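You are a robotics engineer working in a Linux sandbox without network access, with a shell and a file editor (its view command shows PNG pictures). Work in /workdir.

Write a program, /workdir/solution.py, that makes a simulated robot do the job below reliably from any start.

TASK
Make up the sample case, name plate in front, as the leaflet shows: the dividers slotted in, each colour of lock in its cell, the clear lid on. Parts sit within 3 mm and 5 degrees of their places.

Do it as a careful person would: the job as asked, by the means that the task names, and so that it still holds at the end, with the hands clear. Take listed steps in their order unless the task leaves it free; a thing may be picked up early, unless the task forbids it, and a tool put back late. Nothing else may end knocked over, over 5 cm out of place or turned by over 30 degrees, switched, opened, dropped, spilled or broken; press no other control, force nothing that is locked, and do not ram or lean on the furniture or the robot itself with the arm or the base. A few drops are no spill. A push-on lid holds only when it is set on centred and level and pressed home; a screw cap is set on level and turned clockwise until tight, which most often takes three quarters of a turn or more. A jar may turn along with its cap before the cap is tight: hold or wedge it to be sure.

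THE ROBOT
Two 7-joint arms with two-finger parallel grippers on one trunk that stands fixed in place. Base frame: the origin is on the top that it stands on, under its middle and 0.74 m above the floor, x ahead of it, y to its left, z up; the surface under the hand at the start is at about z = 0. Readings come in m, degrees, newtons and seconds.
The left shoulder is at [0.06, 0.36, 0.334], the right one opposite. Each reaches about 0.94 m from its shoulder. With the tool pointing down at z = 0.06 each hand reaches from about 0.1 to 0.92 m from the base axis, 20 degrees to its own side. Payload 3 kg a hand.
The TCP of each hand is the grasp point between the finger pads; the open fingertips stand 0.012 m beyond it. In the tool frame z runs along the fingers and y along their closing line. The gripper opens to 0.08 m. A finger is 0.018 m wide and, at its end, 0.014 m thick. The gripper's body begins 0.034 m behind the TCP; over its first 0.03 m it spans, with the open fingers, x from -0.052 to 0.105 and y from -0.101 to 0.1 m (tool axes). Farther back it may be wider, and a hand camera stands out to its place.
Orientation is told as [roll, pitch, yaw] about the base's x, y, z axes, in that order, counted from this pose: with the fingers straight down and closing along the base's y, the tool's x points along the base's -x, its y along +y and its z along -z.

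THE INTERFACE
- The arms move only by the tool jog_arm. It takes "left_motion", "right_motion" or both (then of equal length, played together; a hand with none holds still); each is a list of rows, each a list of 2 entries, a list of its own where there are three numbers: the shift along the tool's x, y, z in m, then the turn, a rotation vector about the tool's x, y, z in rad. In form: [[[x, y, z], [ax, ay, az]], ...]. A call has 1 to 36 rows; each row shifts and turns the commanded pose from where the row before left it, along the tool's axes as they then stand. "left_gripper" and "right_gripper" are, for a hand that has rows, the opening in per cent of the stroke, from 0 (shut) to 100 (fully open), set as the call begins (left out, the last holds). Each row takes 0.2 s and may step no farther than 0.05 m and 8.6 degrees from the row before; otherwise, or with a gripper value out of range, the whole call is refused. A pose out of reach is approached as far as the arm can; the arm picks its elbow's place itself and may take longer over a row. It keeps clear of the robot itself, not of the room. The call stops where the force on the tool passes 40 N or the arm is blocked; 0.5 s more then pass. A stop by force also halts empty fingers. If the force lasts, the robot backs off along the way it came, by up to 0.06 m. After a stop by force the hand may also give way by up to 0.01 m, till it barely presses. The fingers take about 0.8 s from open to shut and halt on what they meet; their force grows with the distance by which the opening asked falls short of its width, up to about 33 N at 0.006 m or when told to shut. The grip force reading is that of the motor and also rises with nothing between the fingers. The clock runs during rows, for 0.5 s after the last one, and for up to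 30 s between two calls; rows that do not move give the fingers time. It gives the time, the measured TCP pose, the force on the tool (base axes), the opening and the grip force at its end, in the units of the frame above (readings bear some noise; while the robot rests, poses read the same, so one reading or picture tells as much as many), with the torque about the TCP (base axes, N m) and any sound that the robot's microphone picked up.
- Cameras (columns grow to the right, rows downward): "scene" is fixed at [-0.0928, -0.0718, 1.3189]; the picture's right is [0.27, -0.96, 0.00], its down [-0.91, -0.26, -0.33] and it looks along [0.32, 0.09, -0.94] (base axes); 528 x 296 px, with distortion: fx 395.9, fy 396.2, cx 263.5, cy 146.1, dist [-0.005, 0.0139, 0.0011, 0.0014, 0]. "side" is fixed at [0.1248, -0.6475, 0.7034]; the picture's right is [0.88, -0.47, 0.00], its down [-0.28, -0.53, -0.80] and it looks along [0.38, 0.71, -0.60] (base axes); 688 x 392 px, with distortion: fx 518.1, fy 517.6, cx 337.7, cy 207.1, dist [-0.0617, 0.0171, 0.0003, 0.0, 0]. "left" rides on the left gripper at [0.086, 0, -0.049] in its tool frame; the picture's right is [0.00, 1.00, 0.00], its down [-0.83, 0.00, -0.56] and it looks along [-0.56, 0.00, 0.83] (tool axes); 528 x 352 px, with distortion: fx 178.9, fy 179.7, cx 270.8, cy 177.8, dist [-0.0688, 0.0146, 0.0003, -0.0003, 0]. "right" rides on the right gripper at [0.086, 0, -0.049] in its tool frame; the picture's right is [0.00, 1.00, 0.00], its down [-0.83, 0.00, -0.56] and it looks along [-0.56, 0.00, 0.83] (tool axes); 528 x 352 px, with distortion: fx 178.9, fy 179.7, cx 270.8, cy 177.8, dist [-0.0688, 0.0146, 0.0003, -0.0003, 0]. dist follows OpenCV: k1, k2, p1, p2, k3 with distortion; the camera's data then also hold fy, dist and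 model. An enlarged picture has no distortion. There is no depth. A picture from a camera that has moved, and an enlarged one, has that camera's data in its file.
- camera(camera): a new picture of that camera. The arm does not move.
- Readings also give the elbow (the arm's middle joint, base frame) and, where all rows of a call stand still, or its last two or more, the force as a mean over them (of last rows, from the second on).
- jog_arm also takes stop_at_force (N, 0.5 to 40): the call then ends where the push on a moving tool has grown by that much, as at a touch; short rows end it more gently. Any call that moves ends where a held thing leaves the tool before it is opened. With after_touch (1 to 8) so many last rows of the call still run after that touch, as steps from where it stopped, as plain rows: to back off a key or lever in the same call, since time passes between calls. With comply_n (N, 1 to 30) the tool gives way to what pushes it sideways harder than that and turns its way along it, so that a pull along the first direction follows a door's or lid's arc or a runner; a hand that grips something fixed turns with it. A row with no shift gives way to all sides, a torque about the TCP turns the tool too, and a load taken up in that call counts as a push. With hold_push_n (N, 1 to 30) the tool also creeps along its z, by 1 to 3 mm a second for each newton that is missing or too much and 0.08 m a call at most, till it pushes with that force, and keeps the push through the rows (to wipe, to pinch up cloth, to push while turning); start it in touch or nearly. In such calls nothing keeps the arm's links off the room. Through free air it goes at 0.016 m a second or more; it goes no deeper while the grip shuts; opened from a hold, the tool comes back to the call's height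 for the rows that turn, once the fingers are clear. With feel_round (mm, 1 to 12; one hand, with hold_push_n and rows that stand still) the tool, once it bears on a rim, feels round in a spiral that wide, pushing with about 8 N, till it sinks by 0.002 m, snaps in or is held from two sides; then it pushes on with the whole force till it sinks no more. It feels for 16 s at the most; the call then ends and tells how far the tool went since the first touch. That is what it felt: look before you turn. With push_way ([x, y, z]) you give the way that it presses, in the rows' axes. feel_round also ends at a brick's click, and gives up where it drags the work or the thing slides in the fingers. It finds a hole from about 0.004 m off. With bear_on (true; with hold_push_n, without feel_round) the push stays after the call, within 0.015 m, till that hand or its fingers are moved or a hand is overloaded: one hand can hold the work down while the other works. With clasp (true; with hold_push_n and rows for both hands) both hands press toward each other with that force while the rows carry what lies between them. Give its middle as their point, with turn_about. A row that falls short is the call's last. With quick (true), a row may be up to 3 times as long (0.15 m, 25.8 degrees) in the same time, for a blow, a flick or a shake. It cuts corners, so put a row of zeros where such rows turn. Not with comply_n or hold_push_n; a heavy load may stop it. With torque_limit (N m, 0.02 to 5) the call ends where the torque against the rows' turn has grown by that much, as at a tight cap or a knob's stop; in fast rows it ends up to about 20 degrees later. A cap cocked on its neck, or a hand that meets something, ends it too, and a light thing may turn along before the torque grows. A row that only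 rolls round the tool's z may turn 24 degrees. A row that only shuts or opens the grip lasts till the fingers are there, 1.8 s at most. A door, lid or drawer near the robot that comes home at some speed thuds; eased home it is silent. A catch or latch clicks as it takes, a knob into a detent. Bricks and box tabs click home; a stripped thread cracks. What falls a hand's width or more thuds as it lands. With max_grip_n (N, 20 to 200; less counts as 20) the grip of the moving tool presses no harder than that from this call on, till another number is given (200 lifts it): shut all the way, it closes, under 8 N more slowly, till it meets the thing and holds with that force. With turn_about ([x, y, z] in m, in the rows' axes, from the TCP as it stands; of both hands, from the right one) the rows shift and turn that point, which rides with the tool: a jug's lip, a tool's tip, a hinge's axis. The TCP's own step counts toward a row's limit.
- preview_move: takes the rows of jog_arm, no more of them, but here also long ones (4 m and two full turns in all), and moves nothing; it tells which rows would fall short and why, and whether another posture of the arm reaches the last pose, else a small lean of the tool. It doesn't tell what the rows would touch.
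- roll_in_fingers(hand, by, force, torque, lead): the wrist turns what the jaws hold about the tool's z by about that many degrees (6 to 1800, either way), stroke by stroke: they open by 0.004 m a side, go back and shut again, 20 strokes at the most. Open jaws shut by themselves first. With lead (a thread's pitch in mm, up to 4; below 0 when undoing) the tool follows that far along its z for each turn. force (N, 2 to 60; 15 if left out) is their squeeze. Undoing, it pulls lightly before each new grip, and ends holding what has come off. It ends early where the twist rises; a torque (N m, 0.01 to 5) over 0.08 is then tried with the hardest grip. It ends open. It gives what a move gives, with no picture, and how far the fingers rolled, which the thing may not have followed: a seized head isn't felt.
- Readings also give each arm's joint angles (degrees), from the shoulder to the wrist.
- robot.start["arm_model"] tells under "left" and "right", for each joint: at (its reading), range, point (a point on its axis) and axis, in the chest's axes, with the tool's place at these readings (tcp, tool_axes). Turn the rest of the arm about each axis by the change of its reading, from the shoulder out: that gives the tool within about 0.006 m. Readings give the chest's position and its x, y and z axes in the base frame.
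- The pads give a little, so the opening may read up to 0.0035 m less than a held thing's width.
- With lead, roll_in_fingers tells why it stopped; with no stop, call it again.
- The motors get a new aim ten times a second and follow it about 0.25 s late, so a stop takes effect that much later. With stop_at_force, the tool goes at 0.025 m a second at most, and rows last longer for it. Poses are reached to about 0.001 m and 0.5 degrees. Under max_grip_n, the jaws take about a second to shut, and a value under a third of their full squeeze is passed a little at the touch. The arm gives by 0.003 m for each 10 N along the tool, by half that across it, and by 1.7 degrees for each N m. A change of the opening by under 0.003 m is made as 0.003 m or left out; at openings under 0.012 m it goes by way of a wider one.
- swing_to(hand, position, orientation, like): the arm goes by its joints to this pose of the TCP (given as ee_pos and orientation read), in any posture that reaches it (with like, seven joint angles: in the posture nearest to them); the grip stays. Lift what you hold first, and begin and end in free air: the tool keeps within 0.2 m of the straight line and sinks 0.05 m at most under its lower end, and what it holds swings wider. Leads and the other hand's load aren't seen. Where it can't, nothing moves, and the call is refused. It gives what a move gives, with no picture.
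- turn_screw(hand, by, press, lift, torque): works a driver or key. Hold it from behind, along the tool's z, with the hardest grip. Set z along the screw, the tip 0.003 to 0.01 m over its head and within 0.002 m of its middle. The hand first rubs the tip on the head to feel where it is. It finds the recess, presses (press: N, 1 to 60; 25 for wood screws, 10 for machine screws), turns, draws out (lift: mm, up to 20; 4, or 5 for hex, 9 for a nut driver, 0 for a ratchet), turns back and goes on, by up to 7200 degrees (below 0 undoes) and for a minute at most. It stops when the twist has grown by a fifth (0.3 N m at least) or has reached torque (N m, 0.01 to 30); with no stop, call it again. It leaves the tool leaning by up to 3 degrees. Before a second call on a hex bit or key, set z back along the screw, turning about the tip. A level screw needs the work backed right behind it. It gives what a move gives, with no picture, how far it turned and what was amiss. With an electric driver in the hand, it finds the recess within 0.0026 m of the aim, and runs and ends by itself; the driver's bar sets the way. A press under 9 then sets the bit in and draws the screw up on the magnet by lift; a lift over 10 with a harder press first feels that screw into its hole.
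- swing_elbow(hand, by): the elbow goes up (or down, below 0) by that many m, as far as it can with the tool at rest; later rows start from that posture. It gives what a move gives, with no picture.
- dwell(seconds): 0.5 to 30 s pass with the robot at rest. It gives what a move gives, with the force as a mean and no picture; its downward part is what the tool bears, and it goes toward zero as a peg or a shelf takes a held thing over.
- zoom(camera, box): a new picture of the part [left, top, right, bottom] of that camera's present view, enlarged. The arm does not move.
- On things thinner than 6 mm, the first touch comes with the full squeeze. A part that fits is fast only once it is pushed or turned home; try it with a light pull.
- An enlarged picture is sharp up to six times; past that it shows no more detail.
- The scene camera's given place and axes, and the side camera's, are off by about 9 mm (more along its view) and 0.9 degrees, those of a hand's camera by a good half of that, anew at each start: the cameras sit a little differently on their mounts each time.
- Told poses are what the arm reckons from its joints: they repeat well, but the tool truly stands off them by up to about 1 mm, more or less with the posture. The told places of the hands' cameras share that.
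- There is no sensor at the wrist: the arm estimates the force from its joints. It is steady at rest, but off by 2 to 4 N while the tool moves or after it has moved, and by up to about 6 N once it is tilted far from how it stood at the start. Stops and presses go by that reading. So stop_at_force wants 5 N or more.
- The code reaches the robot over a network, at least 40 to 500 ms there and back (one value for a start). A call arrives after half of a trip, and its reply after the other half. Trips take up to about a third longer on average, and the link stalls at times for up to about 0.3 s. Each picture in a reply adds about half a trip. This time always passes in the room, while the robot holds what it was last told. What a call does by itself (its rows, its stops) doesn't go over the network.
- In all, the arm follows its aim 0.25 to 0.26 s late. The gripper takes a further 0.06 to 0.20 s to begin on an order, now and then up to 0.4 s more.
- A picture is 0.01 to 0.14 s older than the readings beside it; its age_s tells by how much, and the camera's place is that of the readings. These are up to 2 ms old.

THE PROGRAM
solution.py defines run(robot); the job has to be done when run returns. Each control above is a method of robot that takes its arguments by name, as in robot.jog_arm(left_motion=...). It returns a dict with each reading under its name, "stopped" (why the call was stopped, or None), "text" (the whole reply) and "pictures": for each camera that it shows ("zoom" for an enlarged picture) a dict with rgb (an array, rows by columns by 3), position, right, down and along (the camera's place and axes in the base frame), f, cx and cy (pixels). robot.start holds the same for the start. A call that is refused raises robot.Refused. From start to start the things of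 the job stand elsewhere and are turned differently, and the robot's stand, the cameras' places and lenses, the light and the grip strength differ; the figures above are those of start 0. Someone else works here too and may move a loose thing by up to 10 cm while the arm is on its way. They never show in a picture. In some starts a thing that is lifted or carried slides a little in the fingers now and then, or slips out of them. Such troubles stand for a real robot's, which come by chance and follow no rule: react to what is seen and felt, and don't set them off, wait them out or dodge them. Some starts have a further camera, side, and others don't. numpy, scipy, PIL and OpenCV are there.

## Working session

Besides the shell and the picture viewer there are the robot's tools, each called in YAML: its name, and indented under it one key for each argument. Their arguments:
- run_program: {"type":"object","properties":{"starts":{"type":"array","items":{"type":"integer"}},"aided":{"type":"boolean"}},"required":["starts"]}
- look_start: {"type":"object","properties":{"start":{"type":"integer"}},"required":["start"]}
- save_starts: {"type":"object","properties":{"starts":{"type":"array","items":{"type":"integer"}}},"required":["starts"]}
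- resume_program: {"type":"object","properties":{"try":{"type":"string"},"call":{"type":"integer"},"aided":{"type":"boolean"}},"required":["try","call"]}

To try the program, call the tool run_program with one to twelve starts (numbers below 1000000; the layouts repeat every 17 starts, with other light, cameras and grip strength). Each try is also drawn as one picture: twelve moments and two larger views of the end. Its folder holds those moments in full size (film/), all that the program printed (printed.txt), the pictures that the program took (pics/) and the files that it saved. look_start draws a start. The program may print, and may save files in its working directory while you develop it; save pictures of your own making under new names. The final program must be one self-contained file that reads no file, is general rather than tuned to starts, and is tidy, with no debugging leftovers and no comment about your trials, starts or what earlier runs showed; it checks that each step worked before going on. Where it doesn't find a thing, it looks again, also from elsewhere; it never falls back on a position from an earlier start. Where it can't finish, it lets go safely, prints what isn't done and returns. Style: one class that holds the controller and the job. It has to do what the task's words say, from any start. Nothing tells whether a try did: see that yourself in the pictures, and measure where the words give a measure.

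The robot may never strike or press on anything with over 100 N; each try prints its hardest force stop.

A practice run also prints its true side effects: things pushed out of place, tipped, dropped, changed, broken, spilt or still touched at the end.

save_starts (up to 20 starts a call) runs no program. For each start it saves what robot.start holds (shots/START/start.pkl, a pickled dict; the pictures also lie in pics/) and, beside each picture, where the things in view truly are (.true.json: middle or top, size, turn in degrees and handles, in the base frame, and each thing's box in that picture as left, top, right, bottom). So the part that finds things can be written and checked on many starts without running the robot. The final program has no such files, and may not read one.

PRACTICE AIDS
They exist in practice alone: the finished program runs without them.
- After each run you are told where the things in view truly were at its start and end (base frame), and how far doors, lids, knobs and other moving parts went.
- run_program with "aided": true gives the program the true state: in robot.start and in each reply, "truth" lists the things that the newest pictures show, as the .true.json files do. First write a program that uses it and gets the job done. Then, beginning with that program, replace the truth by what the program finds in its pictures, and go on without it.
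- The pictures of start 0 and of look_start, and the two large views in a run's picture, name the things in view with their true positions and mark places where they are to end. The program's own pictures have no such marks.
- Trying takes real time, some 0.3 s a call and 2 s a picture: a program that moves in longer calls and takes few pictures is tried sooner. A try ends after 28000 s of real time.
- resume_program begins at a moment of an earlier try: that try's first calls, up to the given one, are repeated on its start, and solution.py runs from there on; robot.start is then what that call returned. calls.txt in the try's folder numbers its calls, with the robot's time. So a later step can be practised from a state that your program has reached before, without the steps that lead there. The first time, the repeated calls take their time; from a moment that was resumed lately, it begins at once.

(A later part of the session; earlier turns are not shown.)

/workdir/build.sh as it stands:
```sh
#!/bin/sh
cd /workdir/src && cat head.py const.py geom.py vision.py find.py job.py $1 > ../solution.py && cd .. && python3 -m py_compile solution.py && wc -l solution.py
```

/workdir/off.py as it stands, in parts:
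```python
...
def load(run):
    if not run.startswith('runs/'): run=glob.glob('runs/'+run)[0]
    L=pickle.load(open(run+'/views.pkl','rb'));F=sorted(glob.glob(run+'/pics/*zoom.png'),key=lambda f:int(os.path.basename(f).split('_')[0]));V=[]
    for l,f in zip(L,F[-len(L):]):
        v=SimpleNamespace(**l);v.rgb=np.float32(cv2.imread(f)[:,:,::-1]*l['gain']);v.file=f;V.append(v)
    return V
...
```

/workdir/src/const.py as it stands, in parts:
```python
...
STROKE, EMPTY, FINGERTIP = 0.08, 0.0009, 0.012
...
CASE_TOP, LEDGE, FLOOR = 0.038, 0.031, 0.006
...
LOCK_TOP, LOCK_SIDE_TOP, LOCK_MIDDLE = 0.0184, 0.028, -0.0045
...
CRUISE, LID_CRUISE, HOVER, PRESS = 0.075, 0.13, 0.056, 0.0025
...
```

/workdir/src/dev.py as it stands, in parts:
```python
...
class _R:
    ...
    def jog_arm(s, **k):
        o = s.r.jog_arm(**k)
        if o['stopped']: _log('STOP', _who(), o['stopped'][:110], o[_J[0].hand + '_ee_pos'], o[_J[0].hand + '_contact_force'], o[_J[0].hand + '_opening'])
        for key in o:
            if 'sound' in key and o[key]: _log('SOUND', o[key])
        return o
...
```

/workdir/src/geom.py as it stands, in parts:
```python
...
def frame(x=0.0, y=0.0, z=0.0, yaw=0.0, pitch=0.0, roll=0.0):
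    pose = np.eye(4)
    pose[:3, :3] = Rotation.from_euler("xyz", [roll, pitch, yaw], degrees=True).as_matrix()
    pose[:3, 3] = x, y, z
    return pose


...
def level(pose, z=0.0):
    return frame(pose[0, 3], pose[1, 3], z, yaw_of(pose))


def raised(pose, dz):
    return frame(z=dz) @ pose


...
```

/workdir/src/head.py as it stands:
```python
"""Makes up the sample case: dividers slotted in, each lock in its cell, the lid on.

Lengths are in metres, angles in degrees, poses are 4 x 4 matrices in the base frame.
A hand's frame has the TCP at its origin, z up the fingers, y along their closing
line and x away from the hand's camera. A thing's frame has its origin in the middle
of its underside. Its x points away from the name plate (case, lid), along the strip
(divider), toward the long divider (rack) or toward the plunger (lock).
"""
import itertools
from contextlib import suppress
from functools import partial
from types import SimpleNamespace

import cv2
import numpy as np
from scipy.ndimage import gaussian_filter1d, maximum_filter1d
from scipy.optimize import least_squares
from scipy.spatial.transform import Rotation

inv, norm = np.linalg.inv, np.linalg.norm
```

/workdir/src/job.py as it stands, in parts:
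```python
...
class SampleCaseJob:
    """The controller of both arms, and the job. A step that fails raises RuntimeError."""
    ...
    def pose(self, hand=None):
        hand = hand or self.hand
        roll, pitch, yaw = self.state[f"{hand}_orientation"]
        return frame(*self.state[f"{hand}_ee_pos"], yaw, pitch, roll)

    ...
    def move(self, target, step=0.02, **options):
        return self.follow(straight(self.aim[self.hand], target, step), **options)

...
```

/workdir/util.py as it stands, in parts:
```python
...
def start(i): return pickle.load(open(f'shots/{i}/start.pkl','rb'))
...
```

View /workdir/v/a.png

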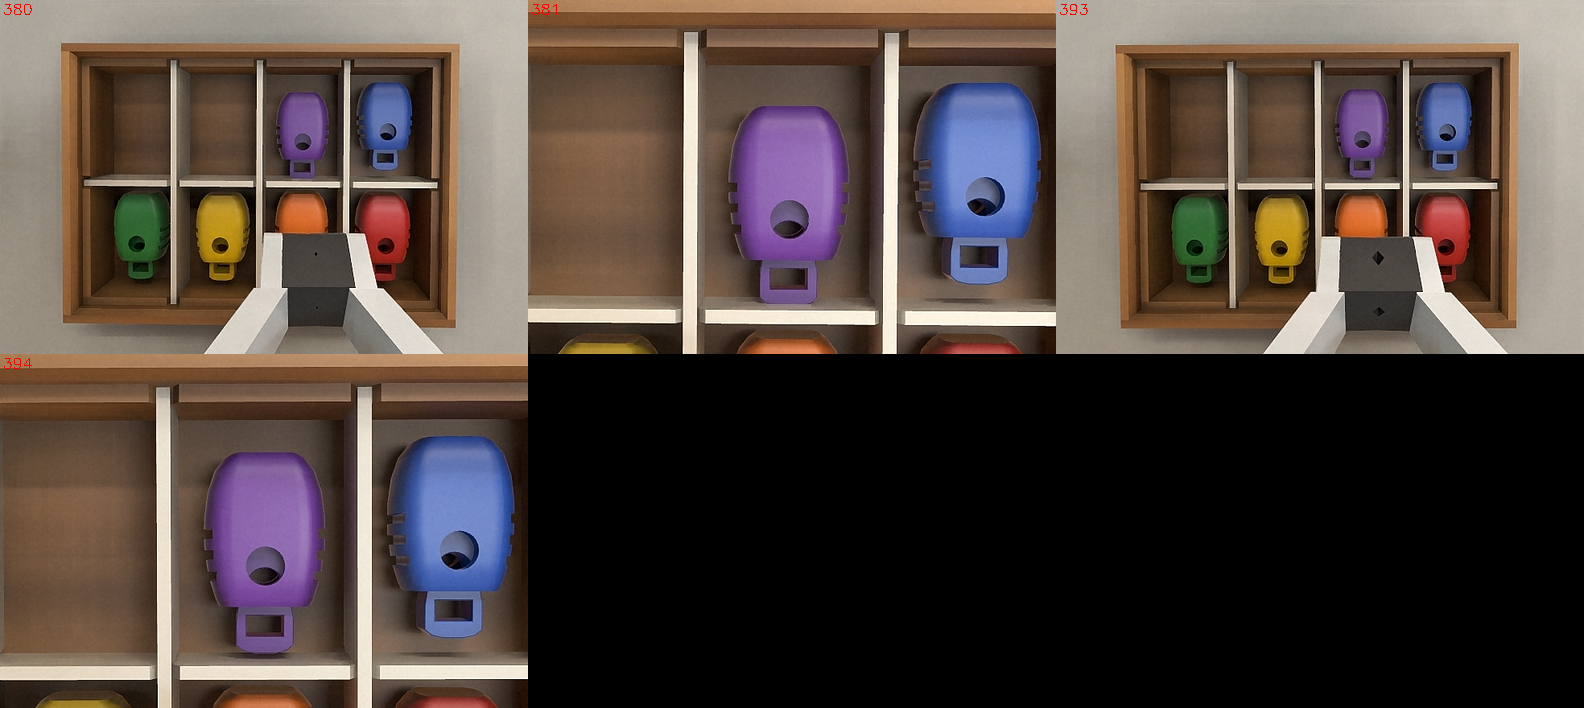

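```bash
cd /workdir && cat > solution.py <<'E'
def run(robot):
    s = robot.start
    print(s['stopped'], s['right_ee_pos'], s['right_orientation'], s['right_contact_force'], s['right_opening'], s['right_joint angles'])
    s = robot.dwell(seconds=1)
    print(s['right_ee_pos'], s['right_contact_force'])
E
```

```text
(no output)
```

resume_program:
  try: "047_start113"
  call: 388

```text
start 113: the program ran to its end; ended at 858 s after 1 calls; force stops 1, the hardest at 40 N; side effects: sm purple is still touched; picture: runs/048_start113/film.png
truly, at the start (base frame, m): sample case middle [0.283, -0.036, 0.019], turned -89.0 degrees; long divider middle [0.457, 0.275, 0.017], turned -113.0 degrees; short divider middle [0.369, 0.312, 0.017], turned -113.0 degrees; short divider middle [0.398, 0.3, 0.017], turned -113.0 degrees; short divider middle [0.428, 0.287, 0.017], turned -113.0 degrees; red sample lock middle [0.501, 0.03, 0.009], turned -89.0 degrees; orange sample lock middle [0.401, -0.019, 0.009], turned -94.0 degrees; yellow sample lock middle [0.503, -0.091, 0.009], turned -87.0 degrees; green sample lock middle [0.432, 0.124, 0.009], turned -69.0 degrees; blue sample lock middle [0.413, -0.119, 0.009], turned 144.0 degrees; purple sample lock middle [0.498, -0.149, 0.009], turned -92.0 degrees; white sample lock middle [0.432, 0.059, 0.009], turned -107.0 degrees; black sample lock middle [0.503, 0.095, 0.009], turned -96.0 degrees; clear case lid middle [0.225, 0.221, 0.012], turned -95.0 degrees; sample leaflet middle [0.639, 0.11, 0.133], turned -90.0 degrees; lock leaflet middle [0.639, -0.37, 0.133], turned -90.0 degrees
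truly, at the end (base frame, m): sample case middle [0.283, -0.036, 0.019], turned -89.0 degrees; long divider middle [0.284, -0.036, 0.018], turned -89.0 degrees; short divider middle [0.283, 0.009, 0.018], turned -179.0 degrees; short divider middle [0.284, -0.036, 0.018], turned -179.0 degrees; short divider middle [0.285, -0.081, 0.018], turned -179.0 degrees; red sample lock middle [0.314, 0.031, 0.015], turned -90.0 degrees; orange sample lock middle [0.314, -0.014, 0.015], turned -89.0 degrees; yellow sample lock middle [0.316, -0.057, 0.015], turned -89.0 degrees; green sample lock middle [0.316, -0.103, 0.015], turned -89.0 degrees; blue sample lock middle [0.253, 0.031, 0.015], turned -89.0 degrees; purple sample lock middle [0.257, -0.014, 0.015], turned -89.0 degrees; white sample lock middle [0.432, 0.059, 0.009], turned -107.0 degrees; black sample lock middle [0.503, 0.095, 0.009], turned -96.0 degrees; clear case lid middle [0.225, 0.221, 0.012], turned -95.0 degrees; large housing middle [0.275, -0.22, 0.018], turned -76.0 degrees; large housing middle [0.245, -0.285, 0.018], turned -99.0 degrees
stopped in row 4 (right hand): the force on the tool passed its limit at 40 N (the readings are from after the stop); the commanded pose is now the measured one [0.2586, -0.0141, 0.037] [0.0, -0.2, 0.7] [-1.0, 1.4, -0.1] 0.0 [55.6, 17.2, 3.0, 154.3, -7.1, 8.5, 64.8]
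[0.2587, -0.0144, 0.0363] [-3.2, -0.3, 0.0]
```

```bash
cd /workdir && cat > solution.py <<'E'
def show(tag, s):
    print(tag, s['stopped'] and s['stopped'][:70], s['right_ee_pos'], s['right_orientation'], s['right_contact_force'], s['right_opening'], s['right_joint angles'])
def run(robot):
    show('start', robot.start)
    show('dwell', robot.dwell(seconds=1))
    for k in range(5):
        show(k, robot.jog_arm(right_motion=[[[0.001, 0, 0], [0, 0, 0]]], stop_at_force=20))
E
python3 - <<'E'
import pickle,glob
s=pickle.load(open(sorted(glob.glob('/workdir/shots/*/start.pkl'))[0],'rb'))
m=s['arm_model']['right']
print([ (j['range']) for j in (m['joints'] if 'joints' in m else m.values()) if isinstance(j,dict)])
E
```

```text
[]
```

resume_program:
  try: "047_start113"
  call: 387

```text
start 113: the program ran to its end; ended at 861 s after 6 calls; force stops 0; side effects: sm purple is still touched; picture: runs/049_start113/film.png
truly, at the start (base frame, m): sample case middle [0.283, -0.036, 0.019], turned -89.0 degrees; long divider middle [0.457, 0.275, 0.017], turned -113.0 degrees; short divider middle [0.369, 0.312, 0.017], turned -113.0 degrees; short divider middle [0.398, 0.3, 0.017], turned -113.0 degrees; short divider middle [0.428, 0.287, 0.017], turned -113.0 degrees; red sample lock middle [0.501, 0.03, 0.009], turned -89.0 degrees; orange sample lock middle [0.401, -0.019, 0.009], turned -94.0 degrees; yellow sample lock middle [0.503, -0.091, 0.009], turned -87.0 degrees; green sample lock middle [0.432, 0.124, 0.009], turned -69.0 degrees; blue sample lock middle [0.413, -0.119, 0.009], turned 144.0 degrees; purple sample lock middle [0.498, -0.149, 0.009], turned -92.0 degrees; white sample lock middle [0.432, 0.059, 0.009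], turned -107.0 degrees; black sample lock middle [0.503, 0.095, 0.009], turned -96.0 degrees; clear case lid middle [0.225, 0.221, 0.012], turned -95.0 degrees; sample leaflet middle [0.639, 0.11, 0.133], turned -90.0 degrees; lock leaflet middle [0.639, -0.37, 0.133], turned -90.0 degrees
truly, at the end (base frame, m): sample case middle [0.283, -0.036, 0.019], turned -89.0 degrees; long divider middle [0.284, -0.036, 0.018], turned -89.0 degrees; short divider middle [0.283, 0.009, 0.018], turned -179.0 degrees; short divider middle [0.284, -0.036, 0.018], turned -179.0 degrees; short divider middle [0.284, -0.081, 0.018], turned -179.0 degrees; red sample lock middle [0.313, 0.031, 0.015], turned -90.0 degrees; orange sample lock middle [0.313, -0.013, 0.015], turned -89.0 degrees; yellow sample lock middle [0.315, -0.057, 0.015], turned -89.0 degrees; green sample lock middle [0.316, -0.102, 0.015], turned -89.0 degrees; blue sample lock middle [0.253, 0.031, 0.015], turned -89.0 degrees; purple sample lock middle [0.256, -0.013, 0.015], turned -89.0 degrees; white sample lock middle [0.432, 0.059, 0.009], turned -107.0 degrees; black sample lock middle [0.503, 0.095, 0.009], turned -96.0 degrees; clear case lid middle [0.225, 0.221, 0.012], turned -95.0 degrees; large housing middle [0.275, -0.22, 0.018], turned -76.0 degrees; large housing middle [0.245, -0.285, 0.018], turned -99.0 degrees
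start None [0.2611, -0.0137, 0.0361] [0.0, -0.1, 0.7] [-3.6, -0.4, 5.4] 0.0 [55.1, 17.5, 3.2, 153.9, -7.0, 8.6, 64.4]
dwell None [0.2612, -0.0137, 0.0361] [0.0, -0.1, 0.7] [-3.5, -0.2, 5.4] 0.0 [55.0, 17.6, 3.3, 153.9, -7.0, 8.7, 64.4]
0 None [0.2608, -0.0136, 0.0361] [0.0, -0.1, 0.6] [-1.7, -0.7, 5.2] 0.0 [55.2, 17.5, 3.1, 153.9, -7.1, 8.6, 64.6]
1 None [0.2608, -0.0136, 0.0361] [0.0, -0.1, 0.6] [-1.5, -1.6, 7.9] 0.0 [55.3, 17.5, 3.1, 153.9, -7.1, 8.6, 64.6]
2 None [0.2607, -0.0136, 0.0361] [0.0, -0.3, 0.5] [1.0, -1.9, 7.5] 0.0 [55.6, 17.5, 2.8, 154.0, -7.2, 8.5, 64.9]
3 None [0.259, -0.0133, 0.0362] [0.1, -0.4, 0.6] [2.9, 1.2, 6.2] 0.0 [56.0, 17.5, 2.6, 154.1, -7.4, 8.2, 65.2]
4 None [0.258, -0.013, 0.0362] [0.1, -0.4, 0.6] [3.7, 0.9, 5.5] 0.0 [56.2, 17.5, 2.6, 154.2, -7.4, 8.2, 65.4]
```

```bash
cd /workdir && ./build.sh >/dev/null && cat >> solution.py <<'E'


class _R:
    def __init__(s, r): s.r = r; s.stops = []; s.top = 0
    def __getattr__(s, k): return getattr(s.r, k)
    def jog_arm(s, **k):
        o = s.r.jog_arm(**k)
        s.top = max(s.top, norm(o['right_contact_force']))
        if o['stopped']: s.stops.append((o['stopped'][11:17] + o['stopped'][50:80], o['right_ee_pos']))
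        return o
def run(robot):
    j = SampleCaseJob(_R(robot)); rng = np.random.default_rng(0)
    z = FLOOR + LOCK_TOP + FINGERTIP
    j.aim['right'] = frame(0.2612, -0.0137, z - PRESS, 0.7)
    for k in range(60):
        x = (0.2570, 0.2610)[k % 2] + rng.normal() * 0.0003
        ok = j.move(frame(x, -0.0140 + rng.normal() * 0.0004, z - PRESS, 0.8 + rng.normal() * 0.4), 0.003, stop_at_force=20, rest=2)
        if not ok:
            j.move(raised(j.pose(), 0.005), 0.003, opening=0.0, rest=3)
            j.move(level(j.pose(), z - PRESS), 0.0015, stop_at_force=25)
    print(j.robot.stops, j.robot.top)
E
```

```text
(no output)
```

resume_program:
  try: "047_start113"
  call: 387

```text
start 113: the program ran to its end; ended at 950 s after 60 calls; force stops 0; side effects: sm purple is still touched; picture: runs/050_start113/film.png
truly, at the start (base frame, m): sample case middle [0.283, -0.036, 0.019], turned -89.0 degrees; long divider middle [0.457, 0.275, 0.017], turned -113.0 degrees; short divider middle [0.369, 0.312, 0.017], turned -113.0 degrees; short divider middle [0.398, 0.3, 0.017], turned -113.0 degrees; short divider middle [0.428, 0.287, 0.017], turned -113.0 degrees; red sample lock middle [0.501, 0.03, 0.009], turned -89.0 degrees; orange sample lock middle [0.401, -0.019, 0.009], turned -94.0 degrees; yellow sample lock middle [0.503, -0.091, 0.009], turned -87.0 degrees; green sample lock middle [0.432, 0.124, 0.009], turned -69.0 degrees; blue sample lock middle [0.413, -0.119, 0.009], turned 144.0 degrees; purple sample lock middle [0.498, -0.149, 0.009], turned -92.0 degrees; white sample lock middle [0.432, 0.059, 0.009], turned -107.0 degrees; black sample lock middle [0.503, 0.095, 0.009], turned -96.0 degrees; clear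 case lid middle [0.225, 0.221, 0.012], turned -95.0 degrees; sample leaflet middle [0.639, 0.11, 0.133], turned -90.0 degrees; lock leaflet middle [0.639, -0.37, 0.133], turned -90.0 degrees
truly, at the end (base frame, m): sample case middle [0.284, -0.036, 0.019], turned -89.0 degrees; long divider middle [0.285, -0.036, 0.018], turned -89.0 degrees; short divider middle [0.284, 0.009, 0.018], turned -179.0 degrees; short divider middle [0.285, -0.036, 0.018], turned -179.0 degrees; short divider middle [0.285, -0.081, 0.018], turned -179.0 degrees; red sample lock middle [0.315, 0.031, 0.015], turned -90.0 degrees; orange sample lock middle [0.315, -0.013, 0.015], turned -89.0 degrees; yellow sample lock middle [0.316, -0.057, 0.015], turned -89.0 degrees; green sample lock middle [0.317, -0.102, 0.015], turned -89.0 degrees; blue sample lock middle [0.254, 0.031, 0.015], turned -89.0 degrees; purple sample lock middle [0.255, -0.013, 0.016], turned -88.0 degrees; white sample lock middle [0.432, 0.059, 0.009], turned -107.0 degrees; black sample lock middle [0.503, 0.095, 0.009], turned -96.0 degrees; clear case lid middle [0.225, 0.221, 0.012], turned -95.0 degrees; large housing middle [0.275, -0.22, 0.018], turned -76.0 degrees; large spring middle [0.43, -0.233, 0.021], turned -90.0 degrees
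[] 14.4183910336764
```

```bash
cd /workdir && ./build.sh && cmp solution.py good_047.py && echo same
```

```text
1691 solution.py
same
```

run_program:
  starts: [114,115,116,117,118,119,120,121,122,123,124,125]

```text
start 114: the program ran to its end; ended at 1811 s after 839 calls; force stops 0; side effects: none; picture: runs/051_start114/film.png
truly, at the start (base frame, m): sample case middle [0.268, -0.05, 0.019], turned -79.0 degrees; long divider middle [0.492, 0.188, 0.017], turned -89.0 degrees; short divider middle [0.396, 0.186, 0.017], turned -89.0 degrees; short divider middle [0.428, 0.186, 0.017], turned -89.0 degrees; short divider middle [0.46, 0.187, 0.017], turned -89.0 degrees; red sample lock middle [0.504, -0.02, 0.009], turned -86.0 degrees; orange sample lock middle [0.367, -0.204, 0.009], turned -99.0 degrees; yellow sample lock middle [0.428, -0.073, 0.009], turned -74.0 degrees; green sample lock middle [0.397, 0.087, 0.009], turned -102.0 degrees; blue sample lock middle [0.446, -0.148, 0.009], turned -107.0 degrees; purple sample lock middle [0.502, -0.073, 0.009], turned -92.0 degrees; white sample lock middle [0.429, 0.012, 0.009], turned -93.0 degrees; black sample lock middle [0.502, 0.066, 0.009], turned -90.0 degrees; clear case lid middle [0.284, 0.227, 0.012], turned -81.0 degrees; sample leaflet middle [0.642, 0.071, 0.133], turned -90.0 degrees; large spring middle [0.43, -0.283, 0.021], turned -90.0 degrees
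truly, at the end (base frame, m): sample case middle [0.265, -0.052, 0.019], turned -81.0 degrees; long divider middle [0.266, -0.052, 0.018], turned -80.0 degrees; short divider middle [0.258, -0.008, 0.018], turned -170.0 degrees; short divider middle [0.265, -0.052, 0.018], turned -170.0 degrees; short divider middle [0.273, -0.096, 0.018], turned -170.0 degrees; red sample lock middle [0.285, 0.019, 0.015], turned -81.0 degrees; orange sample lock middle [0.291, -0.026, 0.015], turned -81.0 degrees; yellow sample lock middle [0.299, -0.069, 0.015], turned -79.0 degrees; green sample lock middle [0.306, -0.113, 0.015], turned -81.0 degrees; blue sample lock middle [0.224, 0.008, 0.015], turned -81.0 degrees; purple sample lock middle [0.23, -0.035, 0.015], turned -81.0 degrees; white sample lock middle [0.238, -0.079, 0.015], turned -80.0 degrees; black sample lock middle [0.246, -0.123, 0.015], turned -81.0 degrees; clear case lid middle [0.265, -0.052, 0.042], turned -81.0 degrees; large spring middle [0.43, -0.467, 0.021], turned -90.0 degrees; large plunger middle [0.49, -0.511, 0.023], turned -90.0 degrees
put the lid on: the right hand does not get there
put the lid on: the lid does not go down onto the case
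put the lid on: it slipped out of the fingers
put the lid on: the lid does not go down onto the case
put the lid on: the lid does not go down onto the case
put the lid on: the lid does not go down onto the case
The case is made up.

start 115: the program ran to its end; ended at 1669 s after 827 calls; force stops 1, the hardest at 40 N; side effects: none; picture: runs/051_start115/film.png
truly, at the start (base frame, m): sample case middle [0.271, 0.014, 0.019], turned -105.0 degrees; long divider middle [0.492, 0.288, 0.017], turned -89.0 degrees; short divider middle [0.396, 0.286, 0.017], turned -89.0 degrees; short divider middle [0.428, 0.287, 0.017], turned -89.0 degrees; short divider middle [0.46, 0.288, 0.017], turned -89.0 degrees; red sample lock middle [0.503, 0.083, 0.009], turned -84.0 degrees; orange sample lock middle [0.427, 0.017, 0.009], turned -98.0 degrees; yellow sample lock middle [0.415, -0.1, 0.009], turned -121.0 degrees; green sample lock middle [0.435, 0.155, 0.009], turned 93.0 degrees; blue sample lock middle [0.461, -0.041, 0.009], turned -84.0 degrees; purple sample lock middle [0.496, 0.024, 0.009], turned -89.0 degrees; white sample lock middle [0.436, 0.107, 0.009], turned -87.0 degrees; black sample lock middle [0.502, 0.138, 0.009], turned -98.0 degrees; clear case lid middle [0.239, 0.315, 0.012], turned -52.0 degrees; sample leaflet middle [0.639, 0.16, 0.133], turned -90.0 degrees; divider holder middle [0.444, 0.287, 0.007], turned -89.0 degrees
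truly, at the end (base frame, m): sample case middle [0.263, 0.015, 0.019], turned -108.0 degrees; long divider middle [0.264, 0.015, 0.018], turned -108.0 degrees; short divider middle [0.278, 0.057, 0.018], turned 162.0 degrees; short divider middle [0.264, 0.015, 0.018], turned 162.0 degrees; short divider middle [0.25, -0.028, 0.018], turned 162.0 degrees; red sample lock middle [0.313, 0.07, 0.015], turned -107.0 degrees; orange sample lock middle [0.3, 0.027, 0.015], turned -107.0 degrees; yellow sample lock middle [0.287, -0.016, 0.015], turned -107.0 degrees; green sample lock middle [0.274, -0.059, 0.015], turned -107.0 degrees; blue sample lock middle [0.256, 0.089, 0.015], turned -108.0 degrees; purple sample lock middle [0.241, 0.046, 0.015], turned -108.0 degrees; white sample lock middle [0.228, 0.003, 0.015], turned -108.0 degrees; black sample lock middle [0.213, -0.04, 0.015], turned -107.0 degrees; clear case lid middle [0.265, 0.014, 0.042], turned -108.0 degrees; return spring middle [0.46, -0.625, 0.023], turned -90.0 degrees; return spring middle [0.46, -0.69, 0.023], turned -90.0 degrees
put the lid on: the lid's knob was out of reach
put the lid on: the lid's knob was out of reach
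put the lid on: it slipped out of the fingers
The case is made up.

start 116: the program ran to its end; ended at 944 s after 468 calls; force stops 0; side effects: none; picture: runs/051_start116/film.png
truly, at the start (base frame, m): sample case middle [0.251, 0.063, 0.019], turned -95.0 degrees; long divider middle [0.492, 0.324, 0.017], turned -103.0 degrees; short divider middle [0.398, 0.345, 0.017], turned -103.0 degrees; short divider middle [0.429, 0.338, 0.017], turned -103.0 degrees; short divider middle [0.46, 0.331, 0.017], turned -103.0 degrees; red sample lock middle [0.502, 0.078, 0.009], turned -90.0 degrees; orange sample lock middle [0.316, -0.086, 0.009], turned -87.0 degrees; yellow sample lock middle [0.416, 0.019, 0.009], turned -75.0 degrees; green sample lock middle [0.425, 0.142, 0.009], turned -104.0 degrees; blue sample lock middle [0.418, -0.114, 0.009], turned -71.0 degrees; purple sample lock middle [0.498, -0.044, 0.009], turned -92.0 degrees; white sample lock middle [0.421, 0.077, 0.009], turned -85.0 degrees; black sample lock middle [0.414, 0.22, 0.009], turned -118.0 degrees; clear case lid middle [0.274, 0.334, 0.012], turned 103.0 degrees; divider holder middle [0.445, 0.334, 0.007], turned -103.0 degrees; large spring middle [0.43, -0.183, 0.021], turned -90.0 degrees
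truly, at the end (base frame, m): sample case middle [0.251, 0.062, 0.019], turned -95.0 degrees; long divider middle [0.252, 0.062, 0.018], turned 85.0 degrees; short divider middle [0.256, 0.107, 0.018], turned 175.0 degrees; short divider middle [0.252, 0.062, 0.018], turned 175.0 degrees; short divider middle [0.248, 0.018, 0.018], turned 175.0 degrees; red sample lock middle [0.289, 0.126, 0.015], turned -94.0 degrees; orange sample lock middle [0.284, 0.081, 0.015], turned -96.0 degrees; yellow sample lock middle [0.28, 0.037, 0.015], turned -95.0 degrees; green sample lock middle [0.276, -0.007, 0.015], turned -95.0 degrees; blue sample lock middle [0.227, 0.132, 0.015], turned -95.0 degrees; purple sample lock middle [0.223, 0.088, 0.015], turned -96.0 degrees; white sample lock middle [0.219, 0.043, 0.015], turned -96.0 degrees; black sample lock middle [0.215, -0.002, 0.015], turned -95.0 degrees; clear case lid middle [0.253, 0.062, 0.042], turned 85.0 degrees; return spring middle [0.46, -0.625, 0.023], turned -90.0 degrees; return spring middle [0.46, -0.69, 0.023], turned -90.0 degrees
The case is made up.

start 117: the program ran to its end; ended at 1046 s after 446 calls; force stops 0; side effects: none; picture: runs/051_start117/film.png
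truly, at the start (base frame, m): sample case middle [0.295, 0.008, 0.019], turned -88.0 degrees; long divider middle [0.497, 0.321, 0.017], turned -87.0 degrees; short divider middle [0.401, 0.316, 0.017], turned -87.0 degrees; short divider middle [0.433, 0.318, 0.017], turned -87.0 degrees; short divider middle [0.465, 0.32, 0.017], turned -87.0 degrees; red sample lock middle [0.5, 0.08, 0.009], turned -86.0 degrees; orange sample lock middle [0.425, 0.018, 0.009], turned -84.0 degrees; yellow sample lock middle [0.503, -0.041, 0.009], turned -87.0 degrees; green sample lock middle [0.403, 0.191, 0.009], turned -85.0 degrees; blue sample lock middle [0.424, -0.061, 0.009], turned 32.0 degrees; purple sample lock middle [0.495, 0.009, 0.009], turned -103.0 degrees; white sample lock middle [0.428, 0.1, 0.009], turned -73.0 degrees; black sample lock middle [0.498, 0.186, 0.009], turned -97.0 degrees; clear case lid middle [0.268, 0.303, 0.012], turned -112.0 degrees; lock leaflet middle [0.639, -0.32, 0.133], turned -90.0 degrees; large spring middle [0.43, -0.183, 0.021], turned -90.0 degrees
truly, at the end (base frame, m): sample case middle [0.294, 0.008, 0.019], turned -88.0 degrees; long divider middle [0.295, 0.008, 0.018], turned -88.0 degrees; short divider middle [0.294, 0.053, 0.018], turned 2.0 degrees; short divider middle [0.295, 0.008, 0.018], turned 2.0 degrees; short divider middle [0.296, -0.037, 0.018], turned 2.0 degrees; red sample lock middle [0.324, 0.076, 0.015], turned -89.0 degrees; orange sample lock middle [0.324, 0.031, 0.015], turned -88.0 degrees; yellow sample lock middle [0.326, -0.014, 0.015], turned -88.0 degrees; green sample lock middle [0.327, -0.059, 0.015], turned -88.0 degrees; blue sample lock middle [0.263, 0.074, 0.015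], turned -88.0 degrees; purple sample lock middle [0.263, 0.029, 0.015], turned -88.0 degrees; white sample lock middle [0.265, -0.016, 0.015], turned -88.0 degrees; black sample lock middle [0.265, -0.061, 0.015], turned -89.0 degrees; clear case lid middle [0.295, 0.008, 0.042], turned -89.0 degrees; return spring middle [0.46, -0.625, 0.023], turned -90.0 degrees; return spring middle [0.46, -0.69, 0.023], turned -90.0 degrees
The case is made up.

start 118: the program ran to its end; ended at 936 s after 401 calls; force stops 0; side effects: none; picture: runs/051_start118/film.png
truly, at the start (base frame, m): sample case middle [0.277, -0.08, 0.019], turned -84.0 degrees; long divider middle [0.465, 0.238, 0.017], turned -97.0 degrees; short divider middle [0.37, 0.25, 0.017], turned -97.0 degrees; short divider middle [0.402, 0.246, 0.017], turned -97.0 degrees; short divider middle [0.433, 0.242, 0.017], turned -97.0 degrees; red sample lock middle [0.503, -0.017, 0.009], turned -84.0 degrees; orange sample lock middle [0.433, -0.077, 0.009], turned -92.0 degrees; yellow sample lock middle [0.486, -0.215, 0.009], turned -119.0 degrees; green sample lock middle [0.382, 0.093, 0.009], turned -76.0 degrees; blue sample lock middle [0.397, -0.165, 0.009], turned -175.0 degrees; purple sample lock middle [0.47, -0.148, 0.009], turned -118.0 degrees; white sample lock middle [0.424, 0.009, 0.009], turned -101.0 degrees; black sample lock middle [0.47, 0.093, 0.009], turned -78.0 degrees; clear case lid middle [0.243, 0.193, 0.012], turned -74.0 degrees; lock leaflet middle [0.639, -0.42, 0.133], turned -90.0 degrees; sample leaflet middle [0.639, 0.06, 0.133], turned -90.0 degrees
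truly, at the end (base frame, m): sample case middle [0.277, -0.081, 0.019], turned -84.0 degrees; long divider middle [0.277, -0.081, 0.018], turned -84.0 degrees; short divider middle [0.272, -0.036, 0.018], turned -174.0 degrees; short divider middle [0.277, -0.081, 0.018], turned -174.0 degrees; short divider middle [0.282, -0.125, 0.018], turned -174.0 degrees; red sample lock middle [0.301, -0.011, 0.015], turned -85.0 degrees; orange sample lock middle [0.306, -0.055, 0.015], turned -83.0 degrees; yellow sample lock middle [0.31, -0.1, 0.015], turned -84.0 degrees; green sample lock middle [0.315, -0.144, 0.015], turned -83.0 degrees; blue sample lock middle [0.24, -0.018, 0.015], turned -85.0 degrees; purple sample lock middle [0.244, -0.062, 0.015], turned -84.0 degrees; white sample lock middle [0.249, -0.106, 0.015], turned -84.0 degrees; black sample lock middle [0.255, -0.15, 0.015], turned -84.0 degrees; clear case lid middle [0.278, -0.081, 0.042], turned -84.0 degrees; large spring middle [0.43, -0.467, 0.021], turned -90.0 degrees; large plunger middle [0.49, -0.511, 0.023], turned -90.0 degrees
lay in the white lock: the lock is not where it was
The case is made up.

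start 119: the program ran to its end; ended at 963 s after 445 calls; force stops 0; side effects: none; picture: runs/051_start119/film.png
truly, at the start (base frame, m): sample case middle [0.29, -0.077, 0.019], turned -104.0 degrees; long divider middle [0.488, 0.178, 0.017], turned -76.0 degrees; short divider middle [0.395, 0.155, 0.017], turned -76.0 degrees; short divider middle [0.426, 0.163, 0.017], turned -76.0 degrees; short divider middle [0.457, 0.17, 0.017], turned -76.0 degrees; red sample lock middle [0.5, -0.02, 0.009], turned -81.0 degrees; orange sample lock middle [0.426, -0.084, 0.009], turned -99.0 degrees; yellow sample lock middle [0.495, -0.176, 0.009], turned 24.0 degrees; green sample lock middle [0.427, 0.046, 0.009], turned 40.0 degrees; blue sample lock middle [0.426, -0.189, 0.009], turned -102.0 degrees; purple sample lock middle [0.5, -0.105, 0.009], turned -86.0 degrees; white sample lock middle [0.425, -0.017, 0.009], turned -81.0 degrees; black sample lock middle [0.495, 0.055, 0.009], turned -94.0 degrees; clear case lid middle [0.274, 0.222, 0.012], turned -75.0 degrees; lock leaflet middle [0.639, -0.42, 0.133], turned -90.0 degrees; sample leaflet middle [0.639, 0.06, 0.133], turned -90.0 degrees
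truly, at the end (base frame, m): sample case middle [0.291, -0.077, 0.019], turned -104.0 degrees; long divider middle [0.291, -0.077, 0.018], turned -104.0 degrees; short divider middle [0.302, -0.034, 0.018], turned 166.0 degrees; short divider middle [0.292, -0.077, 0.018], turned 166.0 degrees; short divider middle [0.28, -0.121, 0.018], turned 166.0 degrees; red sample lock middle [0.337, -0.019, 0.015], turned -104.0 degrees; orange sample lock middle [0.326, -0.063, 0.015], turned -104.0 degrees; yellow sample lock middle [0.315, -0.107, 0.015], turned -103.0 degrees; green sample lock middle [0.305, -0.149, 0.015], turned -104.0 degrees; blue sample lock middle [0.278, -0.006, 0.015], turned -105.0 degrees; purple sample lock middle [0.267, -0.048, 0.015], turned -104.0 degrees; white sample lock middle [0.256, -0.092, 0.015], turned -104.0 degrees; black sample lock middle [0.245, -0.136, 0.015], turned -104.0 degrees; clear case lid middle [0.292, -0.077, 0.042], turned -104.0 degrees; large spring middle [0.43, -0.467, 0.021], turned -90.0 degrees; large plunger middle [0.49, -0.511, 0.023], turned -90.0 degrees
lay in the orange lock: the lock is not where it was
The case is made up.

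start 120: the program ran to its end; ended at 1124 s after 570 calls; force stops 0; side effects: none; picture: runs/051_start120/film.png
truly, at the start (base frame, m): sample case middle [0.264, -0.045, 0.019], turned -76.0 degrees; long divider middle [0.494, 0.172, 0.017], turned -100.0 degrees; short divider middle [0.399, 0.188, 0.017], turned -100.0 degrees; short divider middle [0.43, 0.183, 0.017], turned -100.0 degrees; short divider middle [0.462, 0.177, 0.017], turned -100.0 degrees; red sample lock middle [0.497, -0.031, 0.009], turned -85.0 degrees; orange sample lock middle [0.425, -0.079, 0.009], turned -95.0 degrees; yellow sample lock middle [0.467, -0.198, 0.009], turned -68.0 degrees; green sample lock middle [0.422, 0.081, 0.009], turned -88.0 degrees; blue sample lock middle [0.353, -0.206, 0.009], turned -69.0 degrees; purple sample lock middle [0.5, -0.127, 0.009], turned -127.0 degrees; white sample lock middle [0.399, -0.016, 0.009], turned -84.0 degrees; black sample lock middle [0.504, 0.037, 0.009], turned -117.0 degrees; clear case lid middle [0.233, 0.192, 0.012], turned -104.0 degrees; large spring middle [0.43, -0.283, 0.021], turned -90.0 degrees; large spring middle [0.43, -0.329, 0.021], turned -90.0 degrees
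truly, at the end (base frame, m): sample case middle [0.265, -0.044, 0.019], turned -75.0 degrees; long divider middle [0.266, -0.044, 0.018], turned -75.0 degrees; short divider middle [0.254, -0.001, 0.018], turned -165.0 degrees; short divider middle [0.265, -0.045, 0.018], turned -165.0 degrees; short divider middle [0.276, -0.088, 0.018], turned -166.0 degrees; red sample lock middle [0.277, 0.029, 0.015], turned -76.0 degrees; orange sample lock middle [0.289, -0.015, 0.015], turned -75.0 degrees; yellow sample lock middle [0.301, -0.059, 0.015], turned -74.0 degrees; green sample lock middle [0.312, -0.101, 0.015], turned -76.0 degrees; blue sample lock middle [0.218, 0.012, 0.015], turned -75.0 degrees; purple sample lock middle [0.23, -0.03, 0.015], turned -75.0 degrees; white sample lock middle [0.242, -0.073, 0.015], turned -76.0 degrees; black sample lock middle [0.253, -0.117, 0.015], turned -75.0 degrees; clear case lid middle [0.266, -0.044, 0.042], turned -75.0 degrees; large spring middle [0.43, -0.467, 0.021], turned -90.0 degrees; large plunger middle [0.49, -0.511, 0.023], turned -90.0 degrees
The case is made up.

start 121: the program ran to its end; ended at 919 s after 426 calls; force stops 0; side effects: none; picture: runs/051_start121/film.png
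truly, at the start (base frame, m): sample case middle [0.273, -0.037, 0.019], turned -85.0 degrees; long divider middle [0.474, 0.185, 0.017], turned -107.0 degrees; short divider middle [0.382, 0.213, 0.017], turned -107.0 degrees; short divider middle [0.413, 0.204, 0.017], turned -107.0 degrees; short divider middle [0.444, 0.194, 0.017], turned -107.0 degrees; red sample lock middle [0.496, -0.006, 0.009], turned 97.0 degrees; orange sample lock middle [0.344, -0.192, 0.009], turned -128.0 degrees; yellow sample lock middle [0.494, -0.136, 0.009], turned -95.0 degrees; green sample lock middle [0.402, 0.042, 0.009], turned -84.0 degrees; blue sample lock middle [0.43, -0.079, 0.009], turned -61.0 degrees; purple sample lock middle [0.418, -0.17, 0.009], turned -58.0 degrees; white sample lock middle [0.409, -0.017, 0.009], turned -92.0 degrees; black sample lock middle [0.489, 0.064, 0.009], turned -93.0 degrees; clear case lid middle [0.223, 0.205, 0.012], turned -94.0 degrees; large spring middle [0.43, -0.283, 0.021], turned -90.0 degrees; large spring middle [0.43, -0.329, 0.021], turned -90.0 degrees
truly, at the end (base frame, m): sample case middle [0.274, -0.038, 0.019], turned -85.0 degrees; long divider middle [0.274, -0.037, 0.018], turned -85.0 degrees; short divider middle [0.271, 0.007, 0.018], turned -175.0 degrees; short divider middle [0.274, -0.037, 0.018], turned -175.0 degrees; short divider middle [0.278, -0.082, 0.018], turned -175.0 degrees; red sample lock middle [0.299, 0.032, 0.015], turned -86.0 degrees; orange sample lock middle [0.303, -0.013, 0.015], turned -85.0 degrees; yellow sample lock middle [0.306, -0.057, 0.015], turned -86.0 degrees; green sample lock middle [0.31, -0.102, 0.015], turned -86.0 degrees; blue sample lock middle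 [0.237, 0.027, 0.015], turned -86.0 degrees; purple sample lock middle [0.242, -0.017, 0.015], turned -86.0 degrees; white sample lock middle [0.245, -0.061, 0.015], turned -86.0 degrees; black sample lock middle [0.248, -0.107, 0.015], turned -86.0 degrees; clear case lid middle [0.275, -0.037, 0.042], turned -85.0 degrees; large spring middle [0.43, -0.467, 0.021], turned -90.0 degrees; large plunger middle [0.49, -0.511, 0.023], turned -90.0 degrees
lay in the black lock: it slipped out of the fingers
The case is made up.

start 122: the program ran to its end; ended at 1014 s after 509 calls; force stops 0; side effects: none; picture: runs/051_start122/film.png
truly, at the start (base frame, m): sample case middle [0.27, -0.037, 0.019], turned -84.0 degrees; long divider middle [0.49, 0.22, 0.017], turned -91.0 degrees; short divider middle [0.394, 0.222, 0.017], turned -91.0 degrees; short divider middle [0.426, 0.221, 0.017], turned -91.0 degrees; short divider middle [0.458, 0.22, 0.017], turned -91.0 degrees; red sample lock middle [0.493, -0.023, 0.009], turned -93.0 degrees; orange sample lock middle [0.405, -0.075, 0.009], turned -97.0 degrees; yellow sample lock middle [0.489, -0.19, 0.009], turned 21.0 degrees; green sample lock middle [0.407, 0.05, 0.009], turned -63.0 degrees; blue sample lock middle [0.385, -0.183, 0.009], turned -51.0 degrees; purple sample lock middle [0.493, -0.116, 0.009], turned -75.0 degrees; white sample lock middle [0.412, -0.014, 0.009], turned -77.0 degrees; black sample lock middle [0.485, 0.061, 0.009], turned -69.0 degrees; clear case lid middle [0.287, 0.189, 0.012], turned -86.0 degrees; lock leaflet middle [0.639, -0.42, 0.133], turned -90.0 degrees; large plunger middle [0.49, -0.373, 0.023], turned -90.0 degrees
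truly, at the end (base frame, m): sample case middle [0.27, -0.037, 0.019], turned -84.0 degrees; long divider middle [0.271, -0.037, 0.018], turned -84.0 degrees; short divider middle [0.266, 0.008, 0.018], turned -174.0 degrees; short divider middle [0.27, -0.037, 0.018], turned -174.0 degrees; short divider middle [0.275, -0.081, 0.018], turned -174.0 degrees; red sample lock middle [0.295, 0.033, 0.015], turned -85.0 degrees; orange sample lock middle [0.299, -0.012, 0.015], turned -84.0 degrees; yellow sample lock middle [0.303, -0.056, 0.015], turned -84.0 degrees; green sample lock middle [0.308, -0.1, 0.015], turned -84.0 degrees; blue sample lock middle [0.233, 0.027, 0.015], turned -84.0 degrees; purple sample lock middle [0.238, -0.018, 0.015], turned -84.0 degrees; white sample lock middle [0.242, -0.062, 0.015], turned -85.0 degrees; black sample lock middle [0.246, -0.107, 0.015], turned -84.0 degrees; clear case lid middle [0.271, -0.037, 0.042], turned -84.0 degrees; large spring middle [0.43, -0.467, 0.021], turned -90.0 degrees; large plunger middle [0.49, -0.511, 0.023], turned -90.0 degrees
set up the right camera: the views of the case do not agree
set up the right camera: the views of the case do not agree
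set up the right camera: the views of the case do not agree
The case is made up.

start 123: the program ran to its end; ended at 1118 s after 606 calls; force stops 1, the hardest at 40 N; side effects: none; picture: runs/051_start123/film.png
truly, at the start (base frame, m): sample case middle [0.222, -0.012, 0.019], turned 103.0 degrees; long divider middle [0.446, 0.246, 0.017], turned -96.0 degrees; short divider middle [0.35, 0.256, 0.017], turned -96.0 degrees; short divider middle [0.382, 0.253, 0.017], turned -96.0 degrees; short divider middle [0.414, 0.249, 0.017], turned -96.0 degrees; red sample lock middle [0.445, 0.024, 0.009], turned -99.0 degrees; orange sample lock middle [0.379, -0.025, 0.009], turned -92.0 degrees; yellow sample lock middle [0.374, -0.163, 0.009], turned -88.0 degrees; green sample lock middle [0.383, 0.138, 0.009], turned -110.0 degrees; blue sample lock middle [0.274, -0.162, 0.009], turned -64.0 degrees; purple sample lock middle [0.384, -0.074, 0.009], turned -97.0 degrees; white sample lock middle [0.355, 0.065, 0.009], turned -104.0 degrees; black sample lock middle [0.45, 0.107, 0.009], turned -84.0 degrees; clear case lid middle [0.24, 0.259, 0.012], turned -93.0 degrees; lock leaflet middle [0.589, -0.37, 0.133], turned -90.0 degrees; large plunger middle [0.44, -0.323, 0.023], turned -90.0 degrees
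truly, at the end (base frame, m): sample case middle [0.214, -0.013, 0.019], turned -93.0 degrees; long divider middle [0.215, -0.013, 0.018], turned -93.0 degrees; short divider middle [0.217, 0.032, 0.018], turned 177.0 degrees; short divider middle [0.215, -0.013, 0.018], turned 177.0 degrees; short divider middle [0.213, -0.058, 0.018], turned 177.0 degrees; red sample lock middle [0.249, 0.052, 0.015], turned -93.0 degrees; orange sample lock middle [0.246, 0.008, 0.015], turned -92.0 degrees; yellow sample lock middle [0.244, -0.036, 0.015], turned -92.0 degrees; green sample lock middle [0.242, -0.081, 0.015], turned -91.0 degrees; blue sample lock middle [0.188, 0.055, 0.015], turned -93.0 degrees; purple sample lock middle [0.186, 0.01, 0.015], turned -93.0 degrees; white sample lock middle [0.184, -0.035, 0.015], turned -93.0 degrees; black sample lock middle [0.182, -0.079, 0.015], turned -91.0 degrees; clear case lid middle [0.216, -0.013, 0.042], turned -93.0 degrees; large plunger middle [0.44, -0.461, 0.023], turned -90.0 degrees; return spring middle [0.41, -0.675, 0.023], turned -90.0 degrees
The case is made up.

start 124: the program ran to its end; ended at 1176 s after 522 calls; force stops 1, the hardest at 40 N; side effects: none; picture: runs/051_start124/film.png
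truly, at the start (base frame, m): sample case middle [0.265, -0.131, 0.019], turned -77.0 degrees; long divider middle [0.493, 0.192, 0.017], turned -82.0 degrees; short divider middle [0.398, 0.179, 0.017], turned -82.0 degrees; short divider middle [0.43, 0.183, 0.017], turned -82.0 degrees; short divider middle [0.462, 0.187, 0.017], turned -82.0 degrees; red sample lock middle [0.472, 0.07, 0.009], turned -90.0 degrees; orange sample lock middle [0.424, -0.116, 0.009], turned -94.0 degrees; yellow sample lock middle [0.503, -0.191, 0.009], turned -87.0 degrees; green sample lock middle [0.408, 0.056, 0.009], turned -87.0 degrees; blue sample lock middle [0.423, -0.199, 0.009], turned -59.0 degrees; purple sample lock middle [0.502, -0.084, 0.009], turned -91.0 degrees; white sample lock middle [0.431, -0.019, 0.009], turned -77.0 degrees; black sample lock middle [0.503, -0.005, 0.009], turned -96.0 degrees; clear case lid middle [0.258, 0.135, 0.012], turned -118.0 degrees; sample leaflet middle [0.639, 0.01, 0.133], turned -90.0 degrees; lock leaflet middle [0.639, -0.47, 0.133], turned -90.0 degrees
truly, at the end (base frame, m): sample case middle [0.258, -0.131, 0.019], turned -74.0 degrees; long divider middle [0.258, -0.131, 0.018], turned -74.0 degrees; short divider middle [0.246, -0.088, 0.018], turned 16.0 degrees; short divider middle [0.258, -0.131, 0.018], turned 16.0 degrees; short divider middle [0.27, -0.174, 0.018], turned 16.0 degrees; red sample lock middle [0.269, -0.058, 0.015], turned -73.0 degrees; orange sample lock middle [0.282, -0.101, 0.015], turned -75.0 degrees; yellow sample lock middle [0.294, -0.145, 0.015], turned -75.0 degrees; green sample lock middle [0.307, -0.187, 0.015], turned -74.0 degrees; blue sample lock middle [0.21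, -0.074, 0.015], turned -75.0 degrees; purple sample lock middle [0.222, -0.117, 0.015], turned -74.0 degrees; white sample lock middle [0.233, -0.161, 0.015], turned -74.0 degrees; black sample lock middle [0.247, -0.204, 0.015], turned -76.0 degrees; clear case lid middle [0.258, -0.13, 0.042], turned -75.0 degrees; large spring middle [0.43, -0.517, 0.021], turned -90.0 degrees; large spring middle [0.43, -0.471, 0.021], turned -90.0 degrees
set up the left camera: the views of the case do not agree
lay in the purple lock: it slipped out of the fingers
The case is made up.

start 125: the program ran to its end; ended at 952 s after 442 calls; force stops 0; side effects: none; picture: runs/051_start125/film.png
truly, at the start (base frame, m): sample case middle [0.267, -0.062, 0.019], turned -114.0 degrees; long divider middle [0.476, 0.209, 0.017], turned -104.0 degrees; short divider middle [0.383, 0.232, 0.017], turned -104.0 degrees; short divider middle [0.414, 0.225, 0.017], turned -104.0 degrees; short divider middle [0.445, 0.217, 0.017], turned -104.0 degrees; red sample lock middle [0.496, -0.012, 0.009], turned -90.0 degrees; orange sample lock middle [0.428, -0.075, 0.009], turned -92.0 degrees; yellow sample lock middle [0.497, -0.199, 0.009], turned -121.0 degrees; green sample lock middle [0.386, 0.093, 0.009], turned -95.0 degrees; blue sample lock middle [0.415, -0.136, 0.009], turned -64.0 degrees; purple sample lock middle [0.503, -0.071, 0.009], turned -103.0 degrees; white sample lock middle [0.416, -0.009, 0.009], turned -85.0 degrees; black sample lock middle [0.485, 0.042, 0.009], turned -94.0 degrees; clear case lid middle [0.224, 0.2, 0.012], turned -123.0 degrees; sample leaflet middle [0.642, 0.061, 0.133], turned -90.0 degrees; lock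 leaflet middle [0.639, -0.42, 0.133], turned -90.0 degrees
truly, at the end (base frame, m): sample case middle [0.267, -0.062, 0.019], turned -114.0 degrees; long divider middle [0.268, -0.063, 0.018], turned -114.0 degrees; short divider middle [0.286, -0.022, 0.018], turned 156.0 degrees; short divider middle [0.268, -0.063, 0.018], turned 156.0 degrees; short divider middle [0.249, -0.103, 0.018], turned 156.0 degrees; red sample lock middle [0.322, -0.013, 0.015], turned -114.0 degrees; orange sample lock middle [0.304, -0.055, 0.015], turned -114.0 degrees; yellow sample lock middle [0.286, -0.095, 0.015], turned -114.0 degrees; green sample lock middle [0.268, -0.135, 0.015], turned -114.0 degrees; blue sample lock middle [0.267, 0.011, 0.015], turned -114.0 degrees; purple sample lock middle [0.248, -0.03, 0.015], turned -115.0 degrees; white sample lock middle [0.23, -0.07, 0.015], turned -114.0 degrees; black sample lock middle [0.211, -0.112, 0.015], turned -114.0 degrees; clear case lid middle [0.267, -0.062, 0.042], turned -114.0 degrees; large spring middle [0.43, -0.467, 0.021], turned -90.0 degrees; large plunger middle [0.49, -0.511, 0.023], turned -90.0 degrees
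The case is made up.
```

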